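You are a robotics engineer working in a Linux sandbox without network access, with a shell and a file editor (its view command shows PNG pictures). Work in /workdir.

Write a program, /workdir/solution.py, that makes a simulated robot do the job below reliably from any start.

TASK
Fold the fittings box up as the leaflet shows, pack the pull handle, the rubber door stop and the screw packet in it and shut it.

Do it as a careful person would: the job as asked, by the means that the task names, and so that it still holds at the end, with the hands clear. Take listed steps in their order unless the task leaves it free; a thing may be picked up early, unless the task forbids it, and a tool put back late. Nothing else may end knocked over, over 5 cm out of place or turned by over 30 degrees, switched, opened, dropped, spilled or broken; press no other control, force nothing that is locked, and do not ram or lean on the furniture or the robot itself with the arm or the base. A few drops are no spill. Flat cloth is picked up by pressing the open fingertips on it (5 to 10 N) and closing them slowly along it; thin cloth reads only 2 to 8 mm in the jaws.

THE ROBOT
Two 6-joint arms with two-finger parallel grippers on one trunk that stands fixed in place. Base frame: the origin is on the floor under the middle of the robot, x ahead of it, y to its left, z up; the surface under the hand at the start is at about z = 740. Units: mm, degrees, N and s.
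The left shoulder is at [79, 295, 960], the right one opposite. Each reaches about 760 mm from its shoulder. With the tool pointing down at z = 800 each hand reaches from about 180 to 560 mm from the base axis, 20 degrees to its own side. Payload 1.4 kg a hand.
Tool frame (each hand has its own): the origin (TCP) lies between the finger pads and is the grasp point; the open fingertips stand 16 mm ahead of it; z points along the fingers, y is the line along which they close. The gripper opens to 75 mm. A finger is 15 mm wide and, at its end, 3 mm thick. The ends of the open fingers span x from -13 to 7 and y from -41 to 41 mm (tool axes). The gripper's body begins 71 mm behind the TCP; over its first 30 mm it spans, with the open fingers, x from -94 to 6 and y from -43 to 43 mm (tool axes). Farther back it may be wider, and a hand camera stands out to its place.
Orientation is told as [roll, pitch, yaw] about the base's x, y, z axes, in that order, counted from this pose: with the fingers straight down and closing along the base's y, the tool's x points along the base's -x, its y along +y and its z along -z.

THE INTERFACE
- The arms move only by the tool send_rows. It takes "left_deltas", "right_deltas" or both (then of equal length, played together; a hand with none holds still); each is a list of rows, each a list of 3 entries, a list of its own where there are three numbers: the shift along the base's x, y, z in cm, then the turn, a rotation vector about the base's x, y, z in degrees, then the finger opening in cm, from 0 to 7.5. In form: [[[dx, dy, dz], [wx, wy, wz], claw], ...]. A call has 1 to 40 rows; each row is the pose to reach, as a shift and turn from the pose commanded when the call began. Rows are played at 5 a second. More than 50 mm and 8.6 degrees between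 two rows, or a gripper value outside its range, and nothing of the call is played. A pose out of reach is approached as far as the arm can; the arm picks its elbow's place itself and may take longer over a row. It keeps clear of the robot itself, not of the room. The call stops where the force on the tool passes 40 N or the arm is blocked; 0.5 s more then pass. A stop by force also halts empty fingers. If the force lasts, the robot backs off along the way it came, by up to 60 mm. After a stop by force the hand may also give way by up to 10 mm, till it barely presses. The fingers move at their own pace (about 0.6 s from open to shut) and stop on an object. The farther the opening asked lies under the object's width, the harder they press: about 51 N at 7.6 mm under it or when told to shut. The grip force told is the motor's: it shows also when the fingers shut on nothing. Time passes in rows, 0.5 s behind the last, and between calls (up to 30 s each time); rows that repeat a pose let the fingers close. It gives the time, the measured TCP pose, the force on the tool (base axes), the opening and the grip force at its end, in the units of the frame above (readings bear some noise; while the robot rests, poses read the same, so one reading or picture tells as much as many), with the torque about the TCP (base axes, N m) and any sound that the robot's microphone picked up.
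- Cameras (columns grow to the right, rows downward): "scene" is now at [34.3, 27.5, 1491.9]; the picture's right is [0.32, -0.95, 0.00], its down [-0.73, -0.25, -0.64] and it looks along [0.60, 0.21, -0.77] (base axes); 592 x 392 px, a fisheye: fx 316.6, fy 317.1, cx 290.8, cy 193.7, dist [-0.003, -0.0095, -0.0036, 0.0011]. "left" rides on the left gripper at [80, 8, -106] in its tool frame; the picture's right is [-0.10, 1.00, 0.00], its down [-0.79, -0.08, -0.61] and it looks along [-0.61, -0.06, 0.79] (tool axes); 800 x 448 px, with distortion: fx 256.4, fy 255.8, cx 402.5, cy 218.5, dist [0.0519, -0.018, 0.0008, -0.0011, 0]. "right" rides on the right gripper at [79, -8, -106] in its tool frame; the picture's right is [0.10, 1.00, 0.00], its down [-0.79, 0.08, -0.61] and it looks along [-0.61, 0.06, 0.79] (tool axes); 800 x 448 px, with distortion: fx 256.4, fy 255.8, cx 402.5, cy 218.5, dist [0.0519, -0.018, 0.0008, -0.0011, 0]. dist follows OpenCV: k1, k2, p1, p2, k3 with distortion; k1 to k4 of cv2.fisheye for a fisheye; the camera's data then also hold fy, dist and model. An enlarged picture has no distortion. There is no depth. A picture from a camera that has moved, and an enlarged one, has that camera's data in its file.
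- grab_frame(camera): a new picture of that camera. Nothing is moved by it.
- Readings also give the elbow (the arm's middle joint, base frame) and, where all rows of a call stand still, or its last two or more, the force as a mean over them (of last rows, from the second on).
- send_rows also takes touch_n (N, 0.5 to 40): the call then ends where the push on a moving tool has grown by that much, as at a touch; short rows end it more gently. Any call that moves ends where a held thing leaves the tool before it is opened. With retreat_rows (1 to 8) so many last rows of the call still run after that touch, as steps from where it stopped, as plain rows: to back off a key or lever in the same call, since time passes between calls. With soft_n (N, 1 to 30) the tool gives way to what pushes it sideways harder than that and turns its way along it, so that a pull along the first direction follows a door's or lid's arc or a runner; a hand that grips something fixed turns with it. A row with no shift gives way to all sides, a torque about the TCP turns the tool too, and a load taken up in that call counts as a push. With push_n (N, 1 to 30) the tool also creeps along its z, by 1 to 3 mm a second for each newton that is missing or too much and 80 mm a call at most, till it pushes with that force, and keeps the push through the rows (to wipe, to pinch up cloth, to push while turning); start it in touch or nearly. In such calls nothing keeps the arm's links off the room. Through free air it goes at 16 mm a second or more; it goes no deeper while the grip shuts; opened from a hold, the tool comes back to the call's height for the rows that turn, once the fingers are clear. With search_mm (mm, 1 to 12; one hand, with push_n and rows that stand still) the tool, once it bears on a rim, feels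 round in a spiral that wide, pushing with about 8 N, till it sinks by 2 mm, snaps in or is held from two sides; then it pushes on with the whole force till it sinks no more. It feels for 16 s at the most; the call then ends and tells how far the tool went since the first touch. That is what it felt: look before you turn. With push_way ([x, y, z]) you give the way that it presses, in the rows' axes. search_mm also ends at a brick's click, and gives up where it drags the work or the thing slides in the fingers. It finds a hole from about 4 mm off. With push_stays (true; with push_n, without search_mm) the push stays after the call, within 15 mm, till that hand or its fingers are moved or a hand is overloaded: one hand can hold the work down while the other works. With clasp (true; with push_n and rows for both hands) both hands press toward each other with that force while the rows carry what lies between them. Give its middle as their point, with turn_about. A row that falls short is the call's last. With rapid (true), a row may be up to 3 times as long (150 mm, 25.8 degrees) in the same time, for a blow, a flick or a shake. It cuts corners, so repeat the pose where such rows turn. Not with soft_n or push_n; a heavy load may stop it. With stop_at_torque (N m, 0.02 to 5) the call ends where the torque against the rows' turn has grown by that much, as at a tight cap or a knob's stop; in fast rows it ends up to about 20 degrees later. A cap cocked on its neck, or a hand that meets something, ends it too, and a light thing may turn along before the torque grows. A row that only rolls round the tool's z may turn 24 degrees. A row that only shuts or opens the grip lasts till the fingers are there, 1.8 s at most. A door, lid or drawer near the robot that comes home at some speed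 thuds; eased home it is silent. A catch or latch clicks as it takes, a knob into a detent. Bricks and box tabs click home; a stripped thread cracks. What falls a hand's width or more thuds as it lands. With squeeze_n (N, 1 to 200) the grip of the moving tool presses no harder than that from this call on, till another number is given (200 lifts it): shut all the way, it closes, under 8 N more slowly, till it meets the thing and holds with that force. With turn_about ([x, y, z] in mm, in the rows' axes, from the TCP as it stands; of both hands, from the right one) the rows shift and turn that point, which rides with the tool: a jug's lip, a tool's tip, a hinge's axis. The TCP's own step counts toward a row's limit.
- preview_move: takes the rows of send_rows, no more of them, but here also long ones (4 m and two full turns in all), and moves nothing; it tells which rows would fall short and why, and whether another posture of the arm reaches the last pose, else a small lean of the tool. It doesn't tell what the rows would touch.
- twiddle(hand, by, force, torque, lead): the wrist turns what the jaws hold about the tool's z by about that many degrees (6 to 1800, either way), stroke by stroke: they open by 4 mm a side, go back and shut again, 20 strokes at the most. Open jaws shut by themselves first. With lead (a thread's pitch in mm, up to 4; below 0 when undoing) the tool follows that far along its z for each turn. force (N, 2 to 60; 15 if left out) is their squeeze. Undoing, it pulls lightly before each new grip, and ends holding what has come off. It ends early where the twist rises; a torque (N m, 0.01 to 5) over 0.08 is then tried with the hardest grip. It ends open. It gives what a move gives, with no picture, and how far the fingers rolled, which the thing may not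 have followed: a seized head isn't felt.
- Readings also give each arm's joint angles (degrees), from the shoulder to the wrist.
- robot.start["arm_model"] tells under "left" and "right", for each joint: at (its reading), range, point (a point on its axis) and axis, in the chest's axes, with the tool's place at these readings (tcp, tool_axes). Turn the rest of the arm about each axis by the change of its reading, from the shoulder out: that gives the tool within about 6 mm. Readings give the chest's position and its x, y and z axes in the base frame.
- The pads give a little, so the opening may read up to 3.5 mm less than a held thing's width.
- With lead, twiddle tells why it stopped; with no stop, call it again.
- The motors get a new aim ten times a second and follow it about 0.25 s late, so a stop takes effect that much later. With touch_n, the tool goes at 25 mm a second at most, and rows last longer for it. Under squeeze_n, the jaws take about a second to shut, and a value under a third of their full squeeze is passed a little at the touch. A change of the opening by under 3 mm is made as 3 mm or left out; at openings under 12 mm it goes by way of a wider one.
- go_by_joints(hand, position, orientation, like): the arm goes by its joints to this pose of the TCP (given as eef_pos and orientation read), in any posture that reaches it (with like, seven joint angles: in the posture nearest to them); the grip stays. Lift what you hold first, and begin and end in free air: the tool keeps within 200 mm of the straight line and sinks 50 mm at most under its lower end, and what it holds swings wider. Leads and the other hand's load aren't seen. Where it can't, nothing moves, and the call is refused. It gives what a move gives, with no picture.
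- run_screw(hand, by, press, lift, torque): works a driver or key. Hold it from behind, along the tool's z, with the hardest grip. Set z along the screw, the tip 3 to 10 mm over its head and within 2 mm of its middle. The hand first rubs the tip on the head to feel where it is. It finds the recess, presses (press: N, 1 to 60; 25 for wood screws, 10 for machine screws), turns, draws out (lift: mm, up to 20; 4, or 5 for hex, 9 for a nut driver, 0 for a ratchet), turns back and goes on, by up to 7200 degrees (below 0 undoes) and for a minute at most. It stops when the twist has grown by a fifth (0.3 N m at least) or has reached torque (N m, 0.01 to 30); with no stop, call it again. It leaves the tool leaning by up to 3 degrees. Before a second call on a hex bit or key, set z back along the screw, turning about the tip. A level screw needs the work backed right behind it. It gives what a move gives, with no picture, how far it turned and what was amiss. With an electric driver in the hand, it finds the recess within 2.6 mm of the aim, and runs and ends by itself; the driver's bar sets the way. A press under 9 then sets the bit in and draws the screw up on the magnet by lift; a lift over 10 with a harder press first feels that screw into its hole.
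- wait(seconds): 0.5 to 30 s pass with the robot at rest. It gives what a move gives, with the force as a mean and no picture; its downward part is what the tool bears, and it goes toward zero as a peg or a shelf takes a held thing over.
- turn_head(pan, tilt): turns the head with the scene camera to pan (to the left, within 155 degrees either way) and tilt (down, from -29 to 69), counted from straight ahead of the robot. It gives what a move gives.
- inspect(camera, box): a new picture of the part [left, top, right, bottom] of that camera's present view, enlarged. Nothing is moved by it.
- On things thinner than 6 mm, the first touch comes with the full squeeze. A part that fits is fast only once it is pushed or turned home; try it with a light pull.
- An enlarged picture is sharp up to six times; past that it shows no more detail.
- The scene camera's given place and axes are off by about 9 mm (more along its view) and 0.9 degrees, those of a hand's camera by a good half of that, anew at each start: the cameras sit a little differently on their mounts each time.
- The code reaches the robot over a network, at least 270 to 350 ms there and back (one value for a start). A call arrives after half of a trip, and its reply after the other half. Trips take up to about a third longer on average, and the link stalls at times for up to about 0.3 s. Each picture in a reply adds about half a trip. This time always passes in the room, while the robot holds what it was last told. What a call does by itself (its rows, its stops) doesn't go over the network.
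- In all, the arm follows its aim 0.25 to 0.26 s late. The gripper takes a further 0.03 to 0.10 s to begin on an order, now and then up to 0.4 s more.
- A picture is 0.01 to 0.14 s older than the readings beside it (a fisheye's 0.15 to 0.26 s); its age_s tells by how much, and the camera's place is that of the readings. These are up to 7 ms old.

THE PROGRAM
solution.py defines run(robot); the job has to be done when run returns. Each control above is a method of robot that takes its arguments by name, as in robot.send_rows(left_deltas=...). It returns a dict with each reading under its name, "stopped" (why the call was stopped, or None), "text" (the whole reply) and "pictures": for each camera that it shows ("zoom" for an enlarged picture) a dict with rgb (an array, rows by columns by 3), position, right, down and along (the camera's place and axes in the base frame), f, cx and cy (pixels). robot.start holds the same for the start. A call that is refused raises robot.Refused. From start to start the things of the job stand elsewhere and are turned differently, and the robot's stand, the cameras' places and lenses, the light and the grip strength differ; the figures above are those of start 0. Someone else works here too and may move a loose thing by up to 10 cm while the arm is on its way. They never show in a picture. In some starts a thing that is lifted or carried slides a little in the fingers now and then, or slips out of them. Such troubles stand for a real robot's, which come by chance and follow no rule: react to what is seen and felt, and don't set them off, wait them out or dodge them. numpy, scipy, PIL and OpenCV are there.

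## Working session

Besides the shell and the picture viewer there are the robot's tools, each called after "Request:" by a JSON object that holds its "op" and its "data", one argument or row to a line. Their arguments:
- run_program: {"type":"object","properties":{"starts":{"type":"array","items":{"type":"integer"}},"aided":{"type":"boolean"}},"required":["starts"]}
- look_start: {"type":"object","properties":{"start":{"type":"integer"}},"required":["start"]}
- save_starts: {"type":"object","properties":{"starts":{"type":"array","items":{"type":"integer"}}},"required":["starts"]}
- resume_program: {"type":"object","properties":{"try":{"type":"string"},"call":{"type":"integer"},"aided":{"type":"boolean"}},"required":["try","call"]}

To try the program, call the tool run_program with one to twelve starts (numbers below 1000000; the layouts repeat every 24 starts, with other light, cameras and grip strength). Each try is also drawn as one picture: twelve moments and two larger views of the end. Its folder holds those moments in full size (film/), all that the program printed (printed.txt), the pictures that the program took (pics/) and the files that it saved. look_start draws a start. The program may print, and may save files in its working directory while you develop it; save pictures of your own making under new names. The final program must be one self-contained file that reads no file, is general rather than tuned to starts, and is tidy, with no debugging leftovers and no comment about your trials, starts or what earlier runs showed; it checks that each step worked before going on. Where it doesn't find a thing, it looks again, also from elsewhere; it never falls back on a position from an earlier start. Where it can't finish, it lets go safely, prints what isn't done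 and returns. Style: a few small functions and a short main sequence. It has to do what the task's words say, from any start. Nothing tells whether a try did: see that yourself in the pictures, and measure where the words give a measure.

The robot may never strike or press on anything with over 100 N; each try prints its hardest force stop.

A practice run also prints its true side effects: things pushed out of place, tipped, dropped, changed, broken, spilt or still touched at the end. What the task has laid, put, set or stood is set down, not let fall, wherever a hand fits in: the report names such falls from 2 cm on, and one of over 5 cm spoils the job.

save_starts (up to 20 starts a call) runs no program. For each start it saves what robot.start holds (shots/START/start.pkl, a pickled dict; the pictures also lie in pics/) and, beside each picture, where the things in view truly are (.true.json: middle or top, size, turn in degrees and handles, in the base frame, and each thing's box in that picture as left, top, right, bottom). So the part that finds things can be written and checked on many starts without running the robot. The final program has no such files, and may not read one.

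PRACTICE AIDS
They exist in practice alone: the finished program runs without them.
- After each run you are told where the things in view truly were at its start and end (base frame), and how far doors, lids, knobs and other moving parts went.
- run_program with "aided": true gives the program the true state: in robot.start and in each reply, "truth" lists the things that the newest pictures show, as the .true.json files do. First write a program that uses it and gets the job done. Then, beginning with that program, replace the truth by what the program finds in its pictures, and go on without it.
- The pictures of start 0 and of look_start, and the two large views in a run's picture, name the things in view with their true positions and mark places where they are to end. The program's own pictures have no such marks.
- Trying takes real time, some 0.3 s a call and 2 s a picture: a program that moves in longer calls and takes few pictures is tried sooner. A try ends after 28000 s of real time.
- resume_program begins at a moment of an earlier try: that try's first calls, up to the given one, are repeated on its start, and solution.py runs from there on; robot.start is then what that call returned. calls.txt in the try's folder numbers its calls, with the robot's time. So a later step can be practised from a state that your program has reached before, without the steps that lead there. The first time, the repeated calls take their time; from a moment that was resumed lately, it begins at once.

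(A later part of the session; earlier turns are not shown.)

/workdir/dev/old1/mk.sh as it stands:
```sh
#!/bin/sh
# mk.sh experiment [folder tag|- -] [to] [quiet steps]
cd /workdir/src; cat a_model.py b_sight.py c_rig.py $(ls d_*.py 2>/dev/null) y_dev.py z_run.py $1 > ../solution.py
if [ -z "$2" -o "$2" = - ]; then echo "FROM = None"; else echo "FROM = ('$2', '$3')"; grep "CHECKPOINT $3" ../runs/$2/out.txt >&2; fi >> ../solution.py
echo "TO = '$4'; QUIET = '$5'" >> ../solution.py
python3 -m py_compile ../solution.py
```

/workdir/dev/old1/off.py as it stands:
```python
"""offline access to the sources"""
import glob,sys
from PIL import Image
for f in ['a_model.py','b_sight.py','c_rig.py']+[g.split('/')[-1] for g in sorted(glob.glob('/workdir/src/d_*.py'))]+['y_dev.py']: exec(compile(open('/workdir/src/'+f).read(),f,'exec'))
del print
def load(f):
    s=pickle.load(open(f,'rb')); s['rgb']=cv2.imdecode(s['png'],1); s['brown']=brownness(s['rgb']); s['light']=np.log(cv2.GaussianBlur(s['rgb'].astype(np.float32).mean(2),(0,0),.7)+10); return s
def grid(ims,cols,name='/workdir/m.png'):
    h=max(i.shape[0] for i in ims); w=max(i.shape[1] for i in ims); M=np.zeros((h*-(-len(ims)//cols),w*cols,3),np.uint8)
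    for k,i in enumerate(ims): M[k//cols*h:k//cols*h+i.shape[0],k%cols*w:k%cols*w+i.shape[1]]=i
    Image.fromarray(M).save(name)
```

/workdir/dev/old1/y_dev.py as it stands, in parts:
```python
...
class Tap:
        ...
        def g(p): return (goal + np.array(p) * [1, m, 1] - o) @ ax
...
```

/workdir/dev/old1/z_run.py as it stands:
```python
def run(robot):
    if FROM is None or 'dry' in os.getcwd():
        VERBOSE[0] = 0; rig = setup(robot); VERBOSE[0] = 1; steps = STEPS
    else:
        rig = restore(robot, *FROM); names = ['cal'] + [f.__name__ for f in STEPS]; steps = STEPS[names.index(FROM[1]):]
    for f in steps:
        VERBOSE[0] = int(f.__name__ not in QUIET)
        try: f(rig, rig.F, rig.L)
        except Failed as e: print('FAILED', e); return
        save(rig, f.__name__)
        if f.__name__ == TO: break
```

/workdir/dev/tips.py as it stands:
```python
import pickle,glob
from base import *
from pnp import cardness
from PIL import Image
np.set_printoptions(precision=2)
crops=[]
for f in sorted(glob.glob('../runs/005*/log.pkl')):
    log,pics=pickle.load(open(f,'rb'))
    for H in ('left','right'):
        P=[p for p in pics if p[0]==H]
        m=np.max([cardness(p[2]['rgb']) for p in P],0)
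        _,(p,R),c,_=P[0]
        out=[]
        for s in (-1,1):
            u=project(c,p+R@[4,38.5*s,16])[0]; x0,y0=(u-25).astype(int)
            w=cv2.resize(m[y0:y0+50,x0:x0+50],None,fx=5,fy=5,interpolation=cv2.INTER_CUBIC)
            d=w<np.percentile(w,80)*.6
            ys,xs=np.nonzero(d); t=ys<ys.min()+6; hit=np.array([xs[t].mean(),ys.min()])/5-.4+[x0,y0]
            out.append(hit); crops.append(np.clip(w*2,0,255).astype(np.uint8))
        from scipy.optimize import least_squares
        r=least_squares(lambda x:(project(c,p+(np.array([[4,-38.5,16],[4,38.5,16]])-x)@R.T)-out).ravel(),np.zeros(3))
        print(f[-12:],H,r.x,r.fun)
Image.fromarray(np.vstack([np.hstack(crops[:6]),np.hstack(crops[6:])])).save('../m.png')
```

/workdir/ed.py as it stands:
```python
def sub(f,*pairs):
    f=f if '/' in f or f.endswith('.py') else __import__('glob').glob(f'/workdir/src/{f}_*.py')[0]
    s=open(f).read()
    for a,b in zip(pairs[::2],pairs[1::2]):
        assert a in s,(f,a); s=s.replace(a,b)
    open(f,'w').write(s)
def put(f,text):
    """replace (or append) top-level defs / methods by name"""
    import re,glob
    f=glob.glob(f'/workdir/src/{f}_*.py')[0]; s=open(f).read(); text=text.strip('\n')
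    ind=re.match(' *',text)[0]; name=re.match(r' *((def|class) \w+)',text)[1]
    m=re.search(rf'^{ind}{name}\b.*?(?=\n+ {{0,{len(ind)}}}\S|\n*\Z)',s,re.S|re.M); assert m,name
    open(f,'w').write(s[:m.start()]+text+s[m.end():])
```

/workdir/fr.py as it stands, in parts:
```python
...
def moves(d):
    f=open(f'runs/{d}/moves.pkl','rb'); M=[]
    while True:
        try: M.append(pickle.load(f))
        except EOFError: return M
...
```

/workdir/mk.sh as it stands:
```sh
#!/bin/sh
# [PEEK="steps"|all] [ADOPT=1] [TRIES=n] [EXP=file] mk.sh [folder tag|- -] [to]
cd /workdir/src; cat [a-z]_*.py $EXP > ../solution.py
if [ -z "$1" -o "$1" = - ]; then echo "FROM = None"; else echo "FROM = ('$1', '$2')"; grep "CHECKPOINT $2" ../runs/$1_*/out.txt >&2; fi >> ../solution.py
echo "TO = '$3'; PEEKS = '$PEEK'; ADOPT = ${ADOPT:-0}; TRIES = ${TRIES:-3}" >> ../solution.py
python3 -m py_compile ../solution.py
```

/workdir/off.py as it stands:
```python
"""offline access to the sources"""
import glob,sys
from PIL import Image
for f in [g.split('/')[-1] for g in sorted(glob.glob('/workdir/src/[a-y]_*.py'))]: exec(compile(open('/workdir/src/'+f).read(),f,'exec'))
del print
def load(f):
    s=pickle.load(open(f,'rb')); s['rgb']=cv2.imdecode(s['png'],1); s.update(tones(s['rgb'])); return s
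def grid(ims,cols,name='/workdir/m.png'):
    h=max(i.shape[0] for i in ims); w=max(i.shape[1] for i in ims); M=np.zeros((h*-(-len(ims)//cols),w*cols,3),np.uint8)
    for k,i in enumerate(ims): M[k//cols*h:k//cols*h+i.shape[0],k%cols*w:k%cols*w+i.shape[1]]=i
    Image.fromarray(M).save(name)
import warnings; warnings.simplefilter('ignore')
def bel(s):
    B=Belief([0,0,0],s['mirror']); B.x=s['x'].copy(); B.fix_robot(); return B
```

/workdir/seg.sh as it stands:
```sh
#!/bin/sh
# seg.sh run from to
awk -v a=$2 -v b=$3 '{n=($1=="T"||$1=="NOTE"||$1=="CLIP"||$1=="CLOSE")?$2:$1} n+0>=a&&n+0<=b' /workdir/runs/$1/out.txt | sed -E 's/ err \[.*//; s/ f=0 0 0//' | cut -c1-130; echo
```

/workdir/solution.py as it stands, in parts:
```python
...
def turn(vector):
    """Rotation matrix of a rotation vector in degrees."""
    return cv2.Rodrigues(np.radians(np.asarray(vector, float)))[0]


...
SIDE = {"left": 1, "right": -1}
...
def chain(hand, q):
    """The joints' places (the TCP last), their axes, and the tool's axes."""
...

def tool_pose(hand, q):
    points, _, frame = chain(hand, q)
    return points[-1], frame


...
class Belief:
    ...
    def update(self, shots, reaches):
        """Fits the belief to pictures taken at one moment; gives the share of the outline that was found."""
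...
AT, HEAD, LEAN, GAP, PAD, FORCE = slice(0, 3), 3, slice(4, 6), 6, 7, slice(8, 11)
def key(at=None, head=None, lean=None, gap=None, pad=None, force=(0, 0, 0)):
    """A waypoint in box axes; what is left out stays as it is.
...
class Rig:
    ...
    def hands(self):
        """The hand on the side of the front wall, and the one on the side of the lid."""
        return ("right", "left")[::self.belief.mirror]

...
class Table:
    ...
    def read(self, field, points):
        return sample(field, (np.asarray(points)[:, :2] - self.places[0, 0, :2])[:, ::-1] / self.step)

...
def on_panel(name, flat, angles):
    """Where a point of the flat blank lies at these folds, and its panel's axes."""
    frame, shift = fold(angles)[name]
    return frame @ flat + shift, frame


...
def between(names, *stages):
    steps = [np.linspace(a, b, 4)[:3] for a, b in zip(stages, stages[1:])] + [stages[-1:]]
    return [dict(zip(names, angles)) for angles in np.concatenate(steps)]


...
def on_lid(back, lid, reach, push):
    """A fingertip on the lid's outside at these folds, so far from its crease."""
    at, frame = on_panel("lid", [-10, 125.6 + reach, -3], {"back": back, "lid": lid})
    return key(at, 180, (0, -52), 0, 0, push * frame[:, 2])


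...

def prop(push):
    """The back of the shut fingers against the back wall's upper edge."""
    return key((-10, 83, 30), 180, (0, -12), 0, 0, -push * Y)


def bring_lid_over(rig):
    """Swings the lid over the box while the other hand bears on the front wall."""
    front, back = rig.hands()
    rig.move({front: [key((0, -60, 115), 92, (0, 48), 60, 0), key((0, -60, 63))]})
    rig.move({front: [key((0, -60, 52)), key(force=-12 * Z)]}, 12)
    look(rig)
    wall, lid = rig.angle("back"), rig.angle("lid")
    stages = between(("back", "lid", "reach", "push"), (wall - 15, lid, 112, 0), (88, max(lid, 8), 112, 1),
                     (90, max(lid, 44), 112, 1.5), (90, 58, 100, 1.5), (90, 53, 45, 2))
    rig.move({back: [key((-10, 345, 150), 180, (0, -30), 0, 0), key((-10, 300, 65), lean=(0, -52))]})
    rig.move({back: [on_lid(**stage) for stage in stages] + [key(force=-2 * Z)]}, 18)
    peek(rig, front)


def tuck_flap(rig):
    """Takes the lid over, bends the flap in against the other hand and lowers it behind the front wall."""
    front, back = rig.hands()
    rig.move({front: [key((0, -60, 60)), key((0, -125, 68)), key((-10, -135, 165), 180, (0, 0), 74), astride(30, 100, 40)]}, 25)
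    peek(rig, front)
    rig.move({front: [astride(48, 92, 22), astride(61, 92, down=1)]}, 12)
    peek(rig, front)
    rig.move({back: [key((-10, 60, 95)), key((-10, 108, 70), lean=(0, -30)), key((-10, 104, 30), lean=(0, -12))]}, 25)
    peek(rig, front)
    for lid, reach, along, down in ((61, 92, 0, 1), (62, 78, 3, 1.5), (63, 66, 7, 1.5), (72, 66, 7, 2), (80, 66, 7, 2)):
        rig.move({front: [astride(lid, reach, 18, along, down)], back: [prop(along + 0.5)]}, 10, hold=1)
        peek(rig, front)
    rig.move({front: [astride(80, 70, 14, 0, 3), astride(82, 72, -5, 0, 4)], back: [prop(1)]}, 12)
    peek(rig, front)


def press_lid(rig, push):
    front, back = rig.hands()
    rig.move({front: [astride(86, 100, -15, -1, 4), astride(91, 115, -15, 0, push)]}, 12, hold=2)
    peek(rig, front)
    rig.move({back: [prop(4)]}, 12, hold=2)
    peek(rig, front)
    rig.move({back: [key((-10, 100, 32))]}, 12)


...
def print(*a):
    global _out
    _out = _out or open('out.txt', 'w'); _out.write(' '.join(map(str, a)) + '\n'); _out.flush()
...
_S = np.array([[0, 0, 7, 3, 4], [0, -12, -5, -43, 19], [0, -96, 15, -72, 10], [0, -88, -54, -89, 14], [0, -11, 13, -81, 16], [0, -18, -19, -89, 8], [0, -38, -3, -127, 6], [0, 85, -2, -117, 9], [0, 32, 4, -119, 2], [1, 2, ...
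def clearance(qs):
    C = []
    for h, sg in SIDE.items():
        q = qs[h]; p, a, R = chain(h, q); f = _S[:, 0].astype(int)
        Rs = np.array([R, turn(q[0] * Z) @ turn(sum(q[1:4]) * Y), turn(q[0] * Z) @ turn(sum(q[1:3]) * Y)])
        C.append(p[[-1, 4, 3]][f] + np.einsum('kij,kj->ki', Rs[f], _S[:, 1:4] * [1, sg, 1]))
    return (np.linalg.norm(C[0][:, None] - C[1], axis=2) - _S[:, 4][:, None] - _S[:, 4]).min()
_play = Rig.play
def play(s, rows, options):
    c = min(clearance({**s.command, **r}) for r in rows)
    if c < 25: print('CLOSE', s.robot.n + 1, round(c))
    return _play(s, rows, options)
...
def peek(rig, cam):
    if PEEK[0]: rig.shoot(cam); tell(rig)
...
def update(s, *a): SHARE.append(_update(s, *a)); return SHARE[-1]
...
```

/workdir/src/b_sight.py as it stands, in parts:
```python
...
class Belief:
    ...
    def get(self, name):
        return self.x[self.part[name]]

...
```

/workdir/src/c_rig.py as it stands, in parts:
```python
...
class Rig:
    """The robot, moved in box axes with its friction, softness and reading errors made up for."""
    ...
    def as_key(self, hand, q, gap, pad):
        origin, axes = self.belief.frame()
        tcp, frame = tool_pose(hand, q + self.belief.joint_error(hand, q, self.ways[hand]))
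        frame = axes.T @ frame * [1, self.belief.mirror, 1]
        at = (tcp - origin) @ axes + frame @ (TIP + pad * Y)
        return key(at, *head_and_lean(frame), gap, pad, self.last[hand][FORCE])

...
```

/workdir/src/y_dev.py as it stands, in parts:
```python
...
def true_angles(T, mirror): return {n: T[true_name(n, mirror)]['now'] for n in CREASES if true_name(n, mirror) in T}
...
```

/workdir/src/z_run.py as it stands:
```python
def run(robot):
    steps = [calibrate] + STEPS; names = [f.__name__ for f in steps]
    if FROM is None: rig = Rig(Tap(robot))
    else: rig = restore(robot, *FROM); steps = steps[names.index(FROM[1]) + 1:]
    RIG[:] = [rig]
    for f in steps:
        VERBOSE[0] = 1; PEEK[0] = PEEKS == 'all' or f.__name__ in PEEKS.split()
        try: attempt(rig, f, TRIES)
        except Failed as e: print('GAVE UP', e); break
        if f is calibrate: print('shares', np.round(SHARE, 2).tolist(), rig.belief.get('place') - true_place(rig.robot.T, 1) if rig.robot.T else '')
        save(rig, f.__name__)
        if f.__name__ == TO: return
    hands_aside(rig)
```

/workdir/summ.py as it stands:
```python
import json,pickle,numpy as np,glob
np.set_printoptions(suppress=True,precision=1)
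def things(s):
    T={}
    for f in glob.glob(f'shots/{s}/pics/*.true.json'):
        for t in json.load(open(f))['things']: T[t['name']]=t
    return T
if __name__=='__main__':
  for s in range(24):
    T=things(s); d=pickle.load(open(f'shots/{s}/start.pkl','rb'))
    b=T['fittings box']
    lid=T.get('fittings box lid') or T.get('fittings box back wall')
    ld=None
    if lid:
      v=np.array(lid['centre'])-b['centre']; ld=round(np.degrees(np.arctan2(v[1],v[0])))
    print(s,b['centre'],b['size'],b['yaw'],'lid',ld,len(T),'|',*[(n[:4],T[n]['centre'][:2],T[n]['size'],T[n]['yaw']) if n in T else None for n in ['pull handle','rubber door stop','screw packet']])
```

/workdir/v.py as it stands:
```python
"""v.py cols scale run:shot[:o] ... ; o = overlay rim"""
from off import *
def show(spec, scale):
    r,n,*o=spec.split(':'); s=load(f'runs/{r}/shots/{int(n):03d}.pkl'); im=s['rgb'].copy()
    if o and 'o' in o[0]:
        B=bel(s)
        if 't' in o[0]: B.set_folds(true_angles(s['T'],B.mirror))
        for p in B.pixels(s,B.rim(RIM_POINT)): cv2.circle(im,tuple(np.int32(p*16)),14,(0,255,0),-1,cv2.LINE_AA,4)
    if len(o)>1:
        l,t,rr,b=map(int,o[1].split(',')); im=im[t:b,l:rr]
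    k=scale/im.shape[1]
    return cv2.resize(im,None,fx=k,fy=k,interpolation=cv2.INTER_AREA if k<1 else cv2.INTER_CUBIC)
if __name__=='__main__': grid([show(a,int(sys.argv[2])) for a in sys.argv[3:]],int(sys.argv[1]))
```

```bash
cd /workdir; ./seg.sh 067_start2 292 345
```

```text
293 l at=0 -60 63 o=92 0 48 d=-1 1 0 F=0 0 -3 g=60
294 l at=0 -60 52 o=92 0 48 d=-2 1 3 f=0 0 -12 F=2 0 -16 g=60
   T 295 front=90 top=84 inner=95 back=35 fs=89 ffe=90 fbe=91 ns=89 nbe=88 nw=90 x=394 y=108 yaw=-2 | saw  fit 0.93
296 r at=-10 300 65 o=180 0 -52 d=1 2 0 F=0 0 -2 g=0
297 r at=-10 43 81 o=180 0 -52 d=1 -2 5 f=0 0 -2 F=-3 3 -1 g=0
   T 298 back=89 lid=46 flap=57 fw=94 nbe=90 
CLIP 299 left [-35.4  48.3  57.6  88.3 -20.8 -34.3]
CLOSE 299 -1
299 l at=-10 29 138 o=180 0 -20 d=1 -43 11 F=7 14 -3 g=73
   T 300 back=74 lid=57 flap=99 x=396 y=110 
CLOSE 301 12
301 l at=-10 -3 97 o=180 0 -11 d=-1 -28 26 f=0 0 -1 F=-5 2 -12 g=73
   T 302 back=77 flap=106 fbe=96 nbe=94 
CLOSE 303 8
303 r at=-10 104 30 o=180 0 -12 d=1 -5 24 F=4 -6 -10 g=0
   T 304 fbe=91 nfe=90 nbe=89 x=398 y=91 
CLOSE 305 -12
NOTE 305 ['stopped in row 2 (left hand): the arm was blocked (hand on something outside); the commanded pose is now the measured o
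306 l at=-10 -3 97 o=180 0 -11 d=3 -20 18 F=-1 1 -1 g=74
306 r at=-10 83 30 o=180 0 -12 d=1 16 26 F=-1 1 -3 g=0
   T 307 lid=59 
CLOSE 308 -20
NOTE 308 ['stopped in row 2 (left hand): the arm was blocked (hand on something outside); the commanded pose is now the measured o
309 l at=-10 9 89 o=180 0 -10 d=3 -32 26 F=0 1 -1 g=74
309 r at=-10 83 30 o=180 0 -12 d=0 17 26 F=0 -1 -1 g=0
   T 310  
CLOSE 311 -42
NOTE 311 ['left hand out of reach, approached as far as the arm can: row 1 (row 1: the arm would meet the other arm; short by 8.0 
312 l at=-10 19 83 o=180 0 -9 d=3 -42 33 F=0 1 -1 g=74
312 r at=-10 83 30 o=180 0 -12 d=0 15 25 F=6 -7 -3 g=0
   T 313 back=79 
CLOSE 314 -38
NOTE 314 ['stopped in row 2 (left hand): the arm was blocked (hand on something outside); the commanded pose is now the measured o
315 l at=-10 15 73 o=180 0 0 d=2 -39 42 F=0 1 -1 g=74
315 r at=-10 83 30 o=180 0 -12 d=0 16 26 F=0 0 -1 g=0
   T 316 flap=104 
CLOSE 317 -19
NOTE 317 ['right hand out of reach, approached as far as the arm can: row 10 (row 10: the arm would meet the other arm; short by 4
317 l at=-10 12 65 o=180 0 8 d=1 -39 26 F=-1 16 -14 g=72
317 r at=-10 83 30 o=180 0 -12 d=0 9 24 F=5 -13 -8 g=0
   T 318 back=84 lid=67 fbe=89 tilt=2 
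CLOSE 319 -49
NOTE 319 ['left hand out of reach, approached as far as the arm can: row 1 (row 1: the arm would meet the other arm; short by 13.0
320 l at=-10 6 63 o=180 0 -13 d=2 -45 20 F=1 1 -1 g=74
320 r at=-10 83 30 o=180 0 -12 d=0 13 25 F=1 -1 -2 g=0
   T 321 flap=102 y=88 tilt=0 
CLOSE 322 -15
NOTE 322 ['left hand out of reach, approached as far as the arm can: row 6 (row 6: the arm would meet the other arm; short by 4.0 
323 l at=-10 -39 51 o=180 0 -14 d=-1 -12 16 F=0 2 0 g=74
   T 324 back=85 lid=75 flap=78 y=81 
CLOSE 325 -15
NOTE 325 ['right hand out of reach, approached as far as the arm can: row 2 (row 2: the arm would meet the other arm; short by 14.
325 r at=-10 83 30 o=180 0 -12 d=0 7 24 F=5 -9 -5 g=0
   T 326 back=90 lid=70 
CLOSE 327 17
327 r at=-10 100 32 o=181 0 -12 d=-2 -12 17 F=-1 -3 -18 g=0
CLOSE 328 1
NOTE 328 ['right hand out of reach, approached as far as the arm can: row 2 (row 2: the arm would meet the other arm; short by 15.
329 r at=0 335 115 o=181 0 0 d=-11 -256 -63 F=0 -1 -3 g=0
   T 330 lid=82 flap=51 fbe=91 nbe=91 x=396 y=88 
CLOSE 331 14
332 l at=0 -205 115 o=180 0 0 d=-2 0 -1 F=5 0 1 g=74
   T 333 lid=79 fw=91 
   T 335 lid=73 | saw back=75(90) lid=21(73) flap=58(51) fit 0.70
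336 r at=0 335 115 o=180 0 0 d=-1 -1 1 F=-4 2 0 g=0
337 l at=-167 -354 250 o=178 0 0 d=1 -2 2 F=3 -3 2 g=74
337 r at=-133 585 250 o=178 0 0 d=-1 2 -1 F=4 3 2 g=0
```

```bash
cd /workdir; cat coll.py | head -60; python3 v.py 2 700 067_start2:298 067_start2:300 067_start2:302 067_start2:304
```

```text
from off import *
import re
from scipy.optimize import least_squares
L=pickle.load(open('runs/016_start3/log.pkl','rb'))
D=[];free=[]
for ql,gl,P,t in L:
    m=re.search(r'row (\d+): the arm would meet the other arm; short by ([\d.]+)',t)
    if m and int(m[1])>1:
        k=int(m[1])-1; f=min(1,float(m[2])/8.2); D.append((ql,P[k]+(P[k-1]-P[k])*f,gl))
    elif 'every' in t: free.append((ql,P[-1],gl))
print(len(L),len(D),len(free))
def frames(h,q):
    p,a,R=chain(h,q); R4=turn(q[0]*Z)@turn(sum(q[1:4])*Y); R3=turn(q[0]*Z)@turn(sum(q[1:3])*Y)
    return np.array([p[-1],p[4],p[3]]),np.array([R,R4,R3])
F=[[frames(h,d[i]) for d in D+free] for i,h in enumerate(('left','right'))]
F=[(np.array([f[0] for f in G]),np.array([f[1] for f in G])) for G in F]
S=[(0,0,0,0,12),(0,-20,0,-45,30),(0,-70,22,-85,28),(0,-70,-22,-85,28),(0,-15,22,-85,28),(0,-15,-22,-85,28),(0,-44,0,-125,35),(0,85,0,-115,32),(0,30,0,-125,15),(1,0,0,0,38),(1,30,0,0,35),(1,-30,0,0,35),(2,0,0,0,42),(2,0,0,-60,35),(2,0,0,-130,35)]
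fr=np.array([s[0] for s in S]); x0=np.array([s[1:] for s in S],float)
def dist(x,arg=False):
    C=[p[:,fr]+np.einsum('nkij,kj->nki',R[:,fr],x[:,:3]*[1,s,1]) for (p,R),s in zip(F,(1,-1))]
    d=np.linalg.norm(C[0][:,:,None]-C[1][:,None],axis=3)-x[:,3][:,None]-x[:,3]
    d=d.reshape(len(d),-1)
    return np.divmod(d.argmin(1),len(x)) if arg else d.min(1)
d=dist(x0); print(np.percentile(d[:len(D)],[0,10,50,90,100])); x0[:,3]+=np.median(d[:len(D)])/2
def res(y):
    d=dist(y.reshape(-1,4)); return np.r_[d[:len(D)],np.minimum(0,d[len(D):]),(y-x0.ravel())*.3]
r=least_squares(res,x0.ravel(),loss='soft_l1',f_scale=3); x=r.x.reshape(-1,4); d=dist(x)
print(np.percentile(d[:len(D)],[0,2,10,50,90,98,100]),d[len(D):].min()); print(np.c_[fr,x.round(),np.bincount(np.r_[dist(x,1)],minlength=len(x))].astype(int).tolist())
```

View /workdir/m.png

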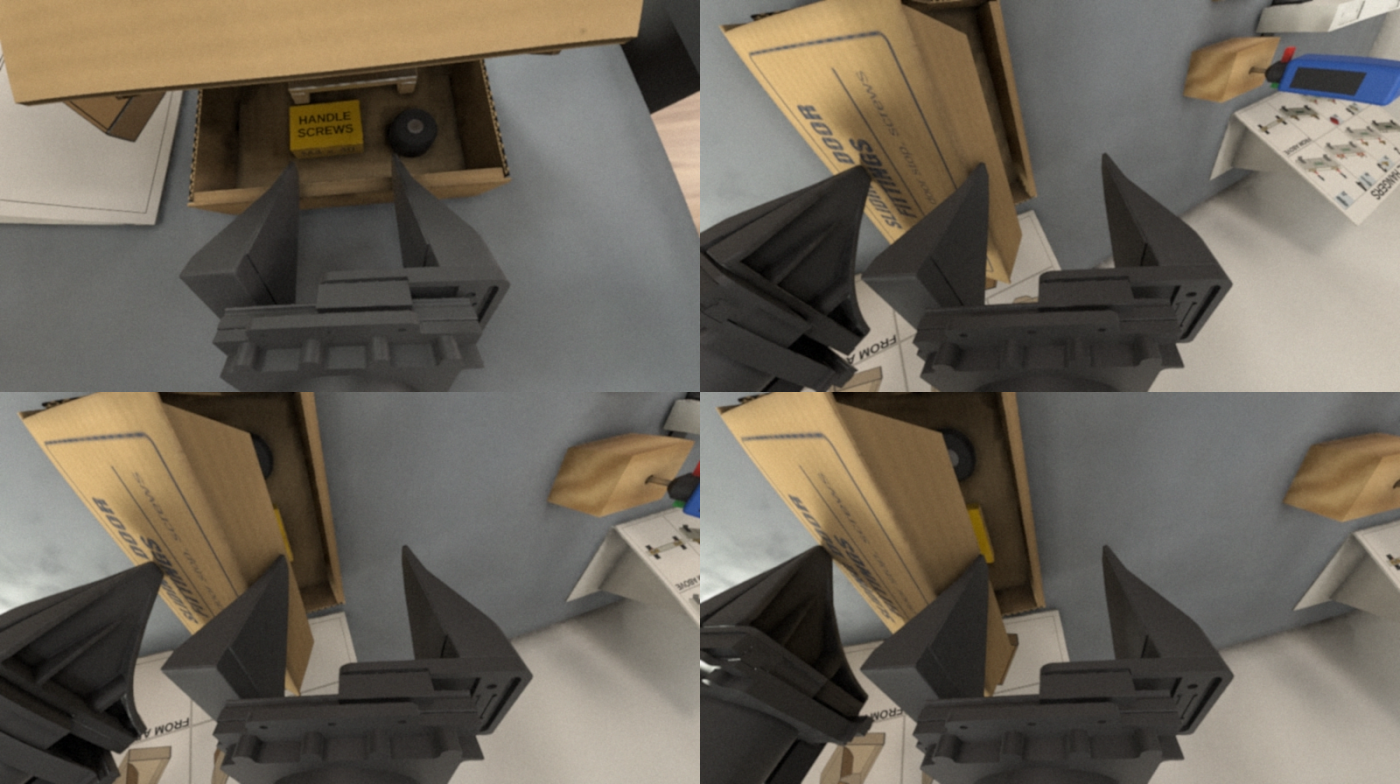

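```bash
cd /workdir; cat dry.py; cat off.py
```

```text
"""kinematic dry run: perfect robot, no pictures. dry.py [v] [layouts]"""
import sys,os,pickle,numpy as np,warnings; warnings.simplefilter('ignore')
from scipy.spatial.transform import Rotation as Ro
from summ import things
for n in [int(a) for a in sys.argv[1:] if a!='v'] or [1]:
    os.chdir('/workdir'); T=things(n); os.makedirs('/tmp/dry_start12',exist_ok=True); os.chdir('/tmp/dry_start12')
    G={'__name__':'sol'}; exec(open('/workdir/solution.py').read(),G); G.update(FROM=None,TO='',PEEKS='',TRIES=1)
    m=1 if abs(T['fittings box']['yaw'])<90 else -1
    P={k:np.array([*T[k]['centre'][:2],T[k]['yaw']%180]) if k in T else np.array([450.,-350,0]) for k in G['THINGS']}
    B=G['Belief']; B.update=lambda *a,**k:1; B.learn_mount=lambda *a:0
    B.search_box=lambda s,*a:(s.mirror*m,list(G['true_place'](T,m)))
    B.search_thing=lambda s,shot,name,*a:[(2,*P[name])]; B.check_thing=lambda *a:(1,np.zeros(3))
    cur=[0]; pk=G['pick_up']; sd=G['set_down']; sl=G['slide_box']
    def pick(rig,t,name,p): cur[0]=name; return pk(rig,t,name,p)
    def put(rig,g,h,p,f): sd(rig,g,h,p,f); P[cur[0]]=np.array([*p[:2],0]); G['print']('PUT',p)
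    def slide(rig): sl(rig); rig.belief.x[:3]=G['work_place'](rig.belief)+eval(os.environ.get('OFF','0'))
    def look(rig,*ch):
        for c in ch:
            for k in c[0]:
                a={'flap':55}.get(k,90)
                if k in G['FRONT']: a=G['LOCKED'][k] if c[0] is G['LOCKED'] else dict(front=46,top=38,inner=25)[k]
                if k in('back','lid') and 'flap' not in c[0]: a=dict(back=15,lid=0)[k] if len(c)<60 else dict(back=35,lid=23)[k]
                if ' ear' in k and len(ch)==1: a=-12
                rig.belief.set_folds({k:a})
    G.update(find_things=G['_find'],pick_up=pick,set_down=put,slide_box=slide,look=look)
    G['Rig'].where=lambda s,h,pad=None:s.as_key(h,s.aim[h],0,s.last[h][7] if pad is None else pad)[:3]
    G['Rig'].gap=lambda s,h:max(s.reply[h+'_finger_gap'],0) or 40
    G['Rig'].shoot=G['_shoot']
    class R:
        Refused=KeyboardInterrupt
        def __init__(s):
            s.start=pickle.load(open(f'/workdir/shots/{n}/start.pkl','rb')); s.r=dict(s.start); s.r['text']='t: 0 click'; s.r['stopped']=None; s.r['pictures']['zoom']=s.r['pictures']['scene']
        def send_rows(s,**kw):
            s.r=dict(s.r)
            for h in ('left','right'):
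                if h+'_deltas' in kw:
                    d=kw[h+'_deltas'][-1]; k=len(kw[h+'_deltas'])
                    s.r[h+'_eef_pos']=np.add(s.r[h+'_eef_pos'],np.array(d[0])*10); s.r[h+'_finger_gap']=d[2]*10
                    s.r[h+'_orientation']=(Ro.from_rotvec(d[1],degrees=True)*Ro.from_euler('xyz',s.r[h+'_orientation'],degrees=True)).as_euler('xyz',degrees=True)
            s.r['t']+=k*.2+.9
            return s.r
        def turn_head(s,**k): return s.r
        wait=grab_frame=inspect=turn_head
    G['run'](R()); print(n,'; '.join(' '.join(l.split()) for l in open('out.txt') if 'v' in sys.argv or l.startswith(('CLIP','CLOSE','FAIL','PICK','PUT')+(('CHECK',) if len(sys.argv)<3 else ()))))
"""offline access to the sources"""
import glob,sys
from PIL import Image
for f in [g.split('/')[-1] for g in sorted(glob.glob('/workdir/src/[a-y]_*.py'))]: exec(compile(open('/workdir/src/'+f).read(),f,'exec'))
del print
def load(f):
    s=pickle.load(open(f,'rb')); s['rgb']=cv2.imdecode(s['png'],1); s.update(tones(s['rgb'])); return s
def grid(ims,cols,name='/workdir/m.png'):
    h=max(i.shape[0] for i in ims); w=max(i.shape[1] for i in ims); M=np.zeros((h*-(-len(ims)//cols),w*cols,3),np.uint8)
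    for k,i in enumerate(ims): M[k//cols*h:k//cols*h+i.shape[0],k%cols*w:k%cols*w+i.shape[1]]=i
    Image.fromarray(M).save(name)
import warnings; warnings.simplefilter('ignore')
def bel(s):
    B=Belief([0,0,0],s['mirror']); B.x=s['x'].copy(); B.fix_robot(); return B
```

```bash
cd /workdir; cat > dstep.py <<'EOF'
"""dstep.py run_startN tag step : kinematic dry run of one step from a checkpoint"""
import sys,os,pickle,numpy as np,warnings; warnings.simplefilter('ignore')
from scipy.spatial.transform import Rotation as Ro
run,tag,step=sys.argv[1:4]; n=int(run.split('start')[1]); os.makedirs(f'/tmp/dry_start{n}',exist_ok=True); os.chdir(f'/tmp/dry_start{n}')
G={'__name__':'sol'}; exec(open('/workdir/solution.py').read(),G); G.update(look=lambda *a:0, peek=lambda *a:0)
d=pickle.load(open(f'/workdir/runs/{run}/ck_{tag}.pkl','rb'))[0]
class R:
    Refused=KeyboardInterrupt
    def __init__(s):
        s.r={'t':0,'text':'t: 0 click','stopped':None}
        for h in ('left','right'):
            p,F=G['tool_pose'](h,d['command'][h]); s.r.update({h+'_eef_pos':p,h+'_orientation':Ro.from_matrix(F@G['DOWN']).as_euler('xyz',degrees=True),h+'_finger_gap':0,h+'_force':[0,0,0]})
        s.start=s.r
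    def send_rows(s,**kw):
        s.r=dict(s.r)
        for h in ('left','right'):
            if h+'_deltas' in kw:
                d=kw[h+'_deltas'][-1]; k=len(kw[h+'_deltas'])
                s.r[h+'_eef_pos']=np.add(s.r[h+'_eef_pos'],np.array(d[0])*10); s.r[h+'_finger_gap']=d[2]*10
                s.r[h+'_orientation']=(Ro.from_rotvec(d[1],degrees=True)*Ro.from_euler('xyz',s.r[h+'_orientation'],degrees=True)).as_euler('xyz',degrees=True)
        s.r['t']+=k*.2+.9
        return s.r
    def wait(s,**k): return s.r
rig=G['restore'](R(),run[:3],tag); G['RIG'][:]=[rig]
mv=G['Rig'].move
def move(s,*a,**k):
    mv(s,*a,**k); g={h:s.last[h][6] for h in s.last}
    G['print']('      clear aim',round(G['clearance']({h:np.r_[s.aim[h],g[h]] for h in g})),'cmd',round(G['clearance']({h:np.r_[s.command[h],g[h]] for h in g})))
G['Rig'].move=move
try: G[step](rig)
except G['Failed']: pass
import re
print(re.sub(r' d=\S+ \S+ \S+| F=.*| f=0 0 0','',open('out.txt').read()).replace('\n      clear',' | clear'))
EOF
cat > e.py <<'EOF'
from ed import *
put('y','''
def clearance(qs):
    C = []
    for h, sg in SIDE.items():
        q = qs[h]; g = (q[6] if len(q) > 6 else RIG[0].last[h][GAP]) / 2
        S = np.r_[_S, [[0, x, s * (g + y), z, r] for s in (1, -1) for x, y, z, r in ((3, 2, 12, 4), (0, 8, -15, 9), (-8, 15, -52, 16), (-50, 10, -55, 12))]]
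        p, a, R = chain(h, q); f = S[:, 0].astype(int)
        Rs = np.array([R, turn(q[0] * Z) @ turn(sum(q[1:4]) * Y), turn(q[0] * Z) @ turn(sum(q[1:3]) * Y)])
        C.append(p[[-1, 4, 3]][f] + np.einsum('kij,kj->ki', Rs[f], S[:, 1:4] * [1, sg, 1]))
    return (np.linalg.norm(C[0][:, None] - C[1], axis=2) - S[:, 4][:, None] - S[:, 4]).min()
''')
put('g','''
def astride(lid, reach, tilt, along=0, down=0):
    """One finger on the lid, so far from its crease; the other lies beyond the lid's end, by tilt degrees lower."""
    at, frame = on_panel("lid", [-10, 125.6 + reach, -1], {"back": 90, "lid": lid})
    return key(at, 180, (0, lid + tilt - 90), 74, 37, frame @ (0, -along, down))
''')
put('g','''
def prop(push):
    """The shut fingers against the back wall."""
    return key((-10, 80, 38), 180, (0, -56), 0, 0, (0, -push, -push / 5))
''')
sub('g','''    stages = between(("back", "lid", "reach", "push"), (wall - 15, lid, 112, 0), (88, max(lid, 8), 112, 1),
                     (90, max(lid, 44), 112, 1.5), (90, 58, 100, 1.5), (90, 53, 45, 2))''','''    stages = between(("back", "lid", "reach", "push"), (wall - 15, lid, 112, 0), (88, max(lid, 8), 112, 1),
                     (90, max(lid, 44), 95, 1.5), (90, 58, 85, 2))''')
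put('g','''
def tuck_flap(rig):
    """Takes the lid over, bends the flap in against the other hand and lowers it behind the front wall."""
    front, back = rig.hands()
    rig.move({front: [key((0, -60, 60)), key((0, -125, 68)), key((-10, -150, 130), 180, (0, 25), 74), astride(48, 135, 62)]}, 25)
    peek(rig, front)
    rig.move({front: [astride(54, 122, 52), astride(60, 122, 45, down=1.2)]}, 12)
    peek(rig, front)
    rig.move({back: [on_lid(90, 45, 80, 0), key((-10, 105, 70)), key((-10, 100, 38), lean=(0, -56))]}, 25)
    rig.move({back: [prop(0.5)]}, 12)
    peek(rig, front)
    for stage in ((60, 120, 20, 0, 1.2), (61, 97, 10, 0.5, 1.5), (62, 84, 20, 2, 2), (63, 64, 20, 8, 2.5), (72, 64, 20, 8, 2.5), (80, 64, 20, 8, 2.5)):
        rig.move({front: [astride(*stage)], back: [prop(stage[3] + 0.5)]}, 10, hold=1)
        peek(rig, front)
    rig.move({front: [astride(80, 70, 16, 0, 3), astride(82, 74, -5, 0, 4)], back: [prop(1)]}, 12)
    peek(rig, front)
''')
sub('g','key((-10, 100, 32))','key((-10, 100, 40))')
EOF
python3 e.py; ADOPT=1 PEEK=all TRIES=1 ./mk.sh 065 pack; python3 dstep.py 065_start2 pack shut
```

```text
293 l at=0 -60 63 o=92 0 48 | clear aim 607 cmd 610
294 l at=0 -60 52 o=92 0 48 f=0 0 -12 | clear aim 612 cmd 623
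295 r at=-10 300 65 o=180 0 -52 | clear aim 350 cmd 378
296 r at=-10 7 99 o=180 0 -52 f=0 0 -2 | clear aim 85 cmd 98
297 l at=-10 -22 143 o=180 0 20 | clear aim 32 cmd 40
298 l at=-10 -28 114 o=180 0 15 f=0 -1 -1 | clear aim 26 cmd 42
299 r at=-10 100 38 o=180 0 -56 | clear aim 138 cmd 148
300 r at=-10 80 38 o=180 0 -56 | clear aim 118 cmd 119
301 l at=-10 -26 113 o=180 0 -10 f=0 -1 -1
301 r at=-10 80 38 o=180 0 -56 | clear aim 110 cmd 104
302 l at=-10 -7 100 o=180 0 -19 f=0 0 -2
302 r at=-10 80 38 o=180 0 -56 f=0 -1 0 | clear aim 69 cmd 60
303 l at=-10 4 92 o=180 0 -8 f=0 1 -3
303 r at=-10 80 38 o=180 0 -56 f=0 -2 0 | clear aim 80 cmd 73
CLOSE 304 7
304 l at=-10 21 82 o=180 0 -7 f=0 6 -6
304 r at=-10 80 38 o=180 0 -56 f=0 -8 -2 | clear aim 60 cmd 7
CLOSE 305 19
305 l at=-10 16 73 o=180 0 2 f=0 7 -5
305 r at=-10 80 38 o=180 0 -56 f=0 -8 -2 | clear aim 64 cmd 19
306 l at=-10 14 64 o=180 0 10 f=0 7 -4
306 r at=-10 80 38 o=180 0 -56 f=0 -8 -2 | clear aim 62 cmd 34
307 l at=-10 4 63 o=180 0 -13 f=0 -1 -4
307 r at=-10 80 38 o=180 0 -56 f=0 -1 0 | clear aim 60 cmd 52
308 l at=-10 -39 51 o=180 0 -14 f=0 0 -7 | clear aim 90 cmd 85
309 r at=-10 80 38 o=180 0 -56 f=0 -4 -1 | clear aim 89 cmd 73
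310 r at=-10 100 40 o=180 0 -56 | clear aim 106 cmd 101
311 r at=0 335 115 o=180 0 0 | clear aim 224 cmd 231
312 l at=0 -205 115 o=180 0 0 | clear aim 434 cmd 439
FAILED 313 the lid is not shut 
CHECKPOINT pack 292 t=774
```

```bash
cd /workdir; sed -i 's/(0, -56)/(0, -60)/g' src/g_shut.py; ADOPT=1 PEEK=all TRIES=1 ./mk.sh 065 pack; python3 dstep.py 065_start2 pack shut | grep -E "CL|304"
```

```text
CLOSE 304 10
304 l at=-10 21 82 o=180 0 -7 f=0 6 -6
304 r at=-10 80 38 o=180 0 -60 f=0 -8 -2 | clear aim 63 cmd 10
CLOSE 305 19CHECKPOINT pack 292 t=774
```

Request:
{"op": "resume_program", "data": {
  "try": "065_start2",
  "call": 292,
  "aided": true
}}

```text
start 2: the program ran to its end; ended at 883 s after 39 calls; force stops 0; side effects: none; picture: runs/068_start2/film.png
truly, at the start (base frame, mm): fittings box middle [345.0, 123.0, 741.0], turned 153.0 degrees; pull handle middle [246.0, 372.0, 750.0], turned 102.0 degrees; fittings box inside top [344.0, 121.0, 743.0], turned 153.0 degrees; rubber door stop middle [517.0, 322.0, 750.0], turned 25.0 degrees; screw packet middle [452.0, -214.0, 750.0], turned -142.0 degrees; fittings box right front ear middle [279.0, 272.0, 741.0], turned to -0.0 degrees (shut 90.0, open 0.0); fittings box lid middle [254.0, -52.0, 741.0], turned to 0.0 degrees (shut 90.0, open 0.0); fittings box inner wall middle [416.0, 262.0, 741.0], turned to -0.0 degrees (shut 90.0, open 0.0); fittings box wall top middle [404.0, 238.0, 741.0], turned to -0.0 degrees (shut 90.0, open 0.0); fittings box back wall middle [298.0, 33.0, 741.0], turned to -0.0 degrees (shut 90.0, open 0.0); fittings box front wall middle [391.0, 213.0, 741.0], turned to -0.0 degrees (shut 90.0, open 0.0); fittings box right side middle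 [232.0, 181.0, 741.0], turned to 0.0 degrees (shut 90.0, open 0.0); electric cross screwdriver middle [434.0, 570.0, 899.0], turned -90.0 degrees; fittings box right lid wing middle [150.0, -2.0, 741.0], turned to 0.0 degrees (shut 90.0, open 0.0); fittings box left lid wing middle [356.0, -108.0, 741.0], turned to 0.0 degrees (shut 90.0, open 0.0); fittings box lid flap middle [212.0, -134.0, 741.0], turned to 0.0 degrees (shut 90.0, open 0.0)
truly, at the end (base frame, mm): fittings box middle [396.0, 129.0, 741.0], turned 179.0 degrees; fittings box inside top [396.0, 127.0, 743.0], turned 179.0 degrees; electric cross screwdriver middle [434.0, 570.0, 899.0], turned -90.0 degrees; screw block middle [320.0, 590.0, 750.0], turned -90.0 degrees; tool block middle [435.0, 570.0, 775.0], turned -90.0 degrees; fittings box wall top middle [397.0, 202.0, 791.0], turned to 84.1 degrees (shut 90.0, open 0.0); fittings box front wall middle [398.0, 206.0, 766.0], turned to 89.4 degrees (shut 90.0, open 0.0); fittings box inner wall middle [397.0, 198.0, 767.0], turned to 95.1 degrees (shut 90.0, open 0.0); fittings box lid flap middle [397.0, 194.0, 766.0], turned to 85.7 degrees (shut 90.0, open 0.0); fittings box right side middle [294.0, 131.0, 766.0], turned to 89.4 degrees (shut 90.0, open 0.0); fittings box right lid wing middle [298.0, 127.0, 770.0], turned to 88.5 degrees (shut 90.0, open 0.0); fittings box lid middle [396.0, 122.0, 788.0], turned to 94.0 degrees (shut 90.0, open 0.0)
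truly, parts that move: fittings box right front ear turns from 90 (shut) to 0 (open) degrees: -0 at the start, -0 to 89.6 on the way, 89.6 at the end; fittings box lid turns from 90 (shut) to 0 (open) degrees: 0 at the start, -0.6 to 94 on the way, 94 at the end; fittings box inner wall turns from 90 (shut) to 0 (open) degrees: -0 at the start, -0 to 95.1 on the way, 95.1 at the end; fittings box wall top turns from 90 (shut) to 0 (open) degrees: -0 at the start, -0 to 84.1 on the way, 84.1 at the end; fittings box back wall turns from 90 (shut) to 0 (open) degrees: -0 at the start, -0 to 90.5 on the way, 87.5 at the end; fittings box front wall turns from 90 (shut) to 0 (open) degrees: -0 at the start, -0 to 90.1 on the way, 89.4 at the end; fittings box right side turns from 90 (shut) to 0 (open) degrees: 0 at the start, 0 to 89.4 on the way, 89.4 at the end; fittings box right lid wing turns from 90 (shut) to 0 (open) degrees: 0 at the start, 0 to 90.5 on the way, 88.5 at the end
```

```bash
cd /workdir; ./seg.sh 068_start2 296 345
```

```text
296 r at=-10 300 65 o=180 0 -52 d=1 2 0 F=0 0 -2 g=0
297 r at=-10 7 99 o=180 0 -52 d=-2 -2 0 f=0 0 -2 F=1 -1 -4 g=0
   T 298 back=90 lid=55 flap=57 fw=94 nbe=90 
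299 l at=-10 -22 143 o=180 0 20 d=2 0 -1 F=4 2 0 g=74
   T 300  
301 l at=-10 -28 114 o=180 0 15 d=0 0 -3 f=0 -1 -1 F=1 -2 -2 g=74
   T 302 lid=60 
303 r at=-10 100 38 o=180 0 -60 d=-2 1 -1 F=0 0 -2 g=0
304 r at=-10 80 38 o=180 0 -60 d=-3 -1 -1 F=3 -2 -3 g=0
   T 305  
306 l at=-10 -26 113 o=180 0 -10 d=0 -2 -1 f=0 -1 -1 F=5 2 0 g=74
306 r at=-10 80 38 o=180 0 -60 d=1 1 -1 F=3 -1 -2 g=0
   T 307 nfe=90 
308 l at=-10 -7 100 o=180 0 -19 d=1 -3 -1 f=0 0 -2 F=5 4 -1 g=74
308 r at=-10 80 38 o=180 0 -60 d=-2 -2 0 f=0 -1 0 F=-4 1 3 g=0
   T 309 lid=62 
310 l at=-10 4 92 o=180 0 -8 d=0 -1 -3 f=0 1 -3 F=-3 -2 -1 g=74
310 r at=-10 80 38 o=180 0 -60 d=-1 -2 1 f=0 -2 0 F=2 0 1 g=0
   T 311 lid=65 flap=60 
CLOSE 312 -3
312 l at=-10 21 82 o=180 0 -7 d=1 -2 -3 f=0 6 -6 F=3 9 -5 g=74
312 r at=-10 80 38 o=180 0 -60 d=-1 -2 -1 f=0 -8 -2 F=2 -5 2 g=0
   T 313 back=85 lid=74 flap=94 fbe=89 
CLOSE 314 22
314 l at=-10 16 73 o=180 0 2 d=1 0 -4 f=0 7 -5 F=-4 4 -2 g=75
314 r at=-10 80 38 o=180 0 -60 d=-1 -2 0 f=0 -8 -2 F=3 -5 -1 g=0
   T 315 lid=81 
CLOSE 316 25
316 l at=-10 14 64 o=180 0 10 d=1 1 -5 f=0 7 -4 F=-4 5 -1 g=75
316 r at=-10 80 38 o=180 0 -60 d=-1 -2 0 f=0 -8 -2 F=0 -5 0 g=0
   T 317 back=87 lid=89 
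318 l at=-10 4 63 o=180 0 -13 d=1 15 6 f=0 -1 -4 F=4 2 -7 g=74
318 r at=-10 80 38 o=180 0 -60 d=-2 4 -2 f=0 -1 0 F=-2 -1 1 g=0
   T 319 lid=91 flap=90 y=110 tilt=14 
320 l at=-10 -39 51 o=180 0 -14 d=3 34 11 f=0 0 -7 F=-2 -4 -6 g=73
   T 321 lid=93 flap=87 nw=88 x=396 y=128 tilt=9 
322 r at=-10 80 38 o=180 0 -60 d=-5 -9 3 f=0 -4 -1 F=-2 -1 2 g=0
   T 323 tilt=0 
324 r at=-10 100 40 o=180 0 -60 d=2 0 1 F=-2 2 3 g=0
325 r at=0 335 115 o=180 0 0 d=0 0 0 F=2 1 2 g=0
   T 326 fw=92 
327 l at=0 -205 115 o=180 0 0 d=-1 0 0 F=5 -1 1 g=74
   T 328  
   T 330  | saw back=87 lid=75(94) flap=58(86) fit 0.77
331 l at=-161 -354 250 o=179 0 0 d=-1 -1 -2 F=3 -3 2 g=74
331 r at=-137 586 250 o=179 0 0 d=-4 2 -1 F=3 2 2 g=0
```

```bash
cd /workdir; python3 v.py 3 520 068_start2:309:n:200,0,620,330 068_start2:311:n:200,0,620,330 068_start2:313:n:200,0,620,330 068_start2:315:n:200,0,620,330 068_start2:317:n:200,0,620,330 068_start2:330; cat > q.py <<'EOF'
from off import *
import sys
run=sys.argv[1]; f=open(f'runs/{run}/moves.pkl','rb'); M=[]
while 1:
    try: M.append(pickle.load(f))
    except EOFError: break
import glob
for n,h,aim,cmd,q,ways,k,_ in M:
    if not int(sys.argv[2])<=n<=int(sys.argv[3]): continue
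    s=[x for x in sorted(glob.glob(f'runs/{run}/shots/*.pkl')) if int(x[-7:-4])>n][0]; s=pickle.load(open(s,'rb'))
    r=Rig.__new__(Rig); r.belief=bel(s); r.ways={h:ways}; r.last={h:k}
    a,b=r.as_key(h,q,k[GAP],k[GAP]/2),r.as_key(h,q,k[GAP],-k[GAP]/2); A=true_angles(s['T'],s['mirror'])
    o=''
    if 'flap' in A and 'lid' in A:
        A.setdefault('back',90); o=f"crease {on_panel('lid',[0,268.5,1.5],A)[0][1:]} tip {on_panel('flap',[0,310,0],A)[0][1:]} {A['back']} {A['lid']} {A['flap']} {s['T'].get('fittings box',{}).get('centre')}"
    print(n,h[0],a[1:3],b[1:3],a[3:6],o)
EOF
cp q.py tips.py; python3 tips.py 068_start2 306 318
```

```text
306 l [-28.1 112. ] [-100.8  125.4] [179.8  -0.5 -10.5] crease [-47.9 121.6] tip [-85.4 103.7] 90.5 59.7 57.4 [394.0, 109.0, 741.0]
306 r [81.  36.6] [81.  36.6] [179.8   0.1 -59.8] crease [-47.9 121.6] tip [-85.4 103.7] 90.5 59.7 57.4 [394.0, 109.0, 741.0]
308 l [-9.7 98.4] [-79.3 123.4] [179.5  -0.5 -19.7] crease [-50.5 117. ] tip [-87.2  97.8] 90.5 61.8 57.4 [394.0, 109.0, 741.0]
308 r [78.2 38.5] [78.2 38.5] [180.1  -0.1 -60.3] crease [-50.5 117. ] tip [-87.2  97.8] 90.5 61.8 57.4 [394.0, 109.0, 741.0]
310 l [ 2.2 89.7] [-71.  100.6] [180.2   0.4  -8.5] crease [-52.8 111.7] tip [-87.6  89.1] 90.1 64.6 60.3 [394.0, 109.0, 741.0]
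310 r [77.6 38.7] [77.6 38.7] [179.4  -0.1 -60.3] crease [-52.8 111.7] tip [-87.6  89.1] 90.1 64.6 60.3 [394.0, 109.0, 741.0]
312 l [19.  78.8] [-54.4  88.5] [179.5   0.1  -7.6] crease [-52.7 101.9] tip [-66.3  62.6] 85.2 73.7 94.0 [394.0, 109.0, 741.0]
312 r [78.  37.4] [78.  37.4] [179.5   0.2 -59.7] crease [-52.7 101.9] tip [-66.3  62.6] 85.2 73.7 94.0 [394.0, 109.0, 741.0]
314 l [16.7 68.7] [-57.3  67. ] [179.9   0.4   1.3] crease [-60.   80.9] tip [-66.5  39.9] 86.3 81.4 95.3 [394.0, 108.0, 741.0]
314 r [77.6 37.6] [77.6 37.6] [180.1  -0.  -59.8] crease [-60.   80.9] tip [-66.5  39.9] 86.3 81.4 95.3 [394.0, 108.0, 741.0]
316 l [14.6 59. ] [-58.5  47.1] [180.    0.6   9.3] crease [-63.6  60.8] tip [-64.   19.2] 87.1 88.8 95.5 [394.0, 108.0, 741.0]
316 r [77.6 37.7] [77.6 37.7] [179.9  -0.  -59.8] crease [-63.6  60.8] tip [-64.   19.2] 87.1 88.8 95.5 [394.0, 108.0, 741.0]
318 l [18.2 69.7] [-55.   80.7] [180.   -0.2  -8.6] crease [-63.9  55. ] tip [-66.4  13.6] 87.2 91.0 90.4 [395.0, 110.0, 760.0]
318 r [83.9 35.7] [83.9 35.7] [180.2  -0.6 -59.4] crease [-63.9  55. ] tip [-66.4  13.6] 87.2 91.0 90.4 [395.0, 110.0, 760.0]
```

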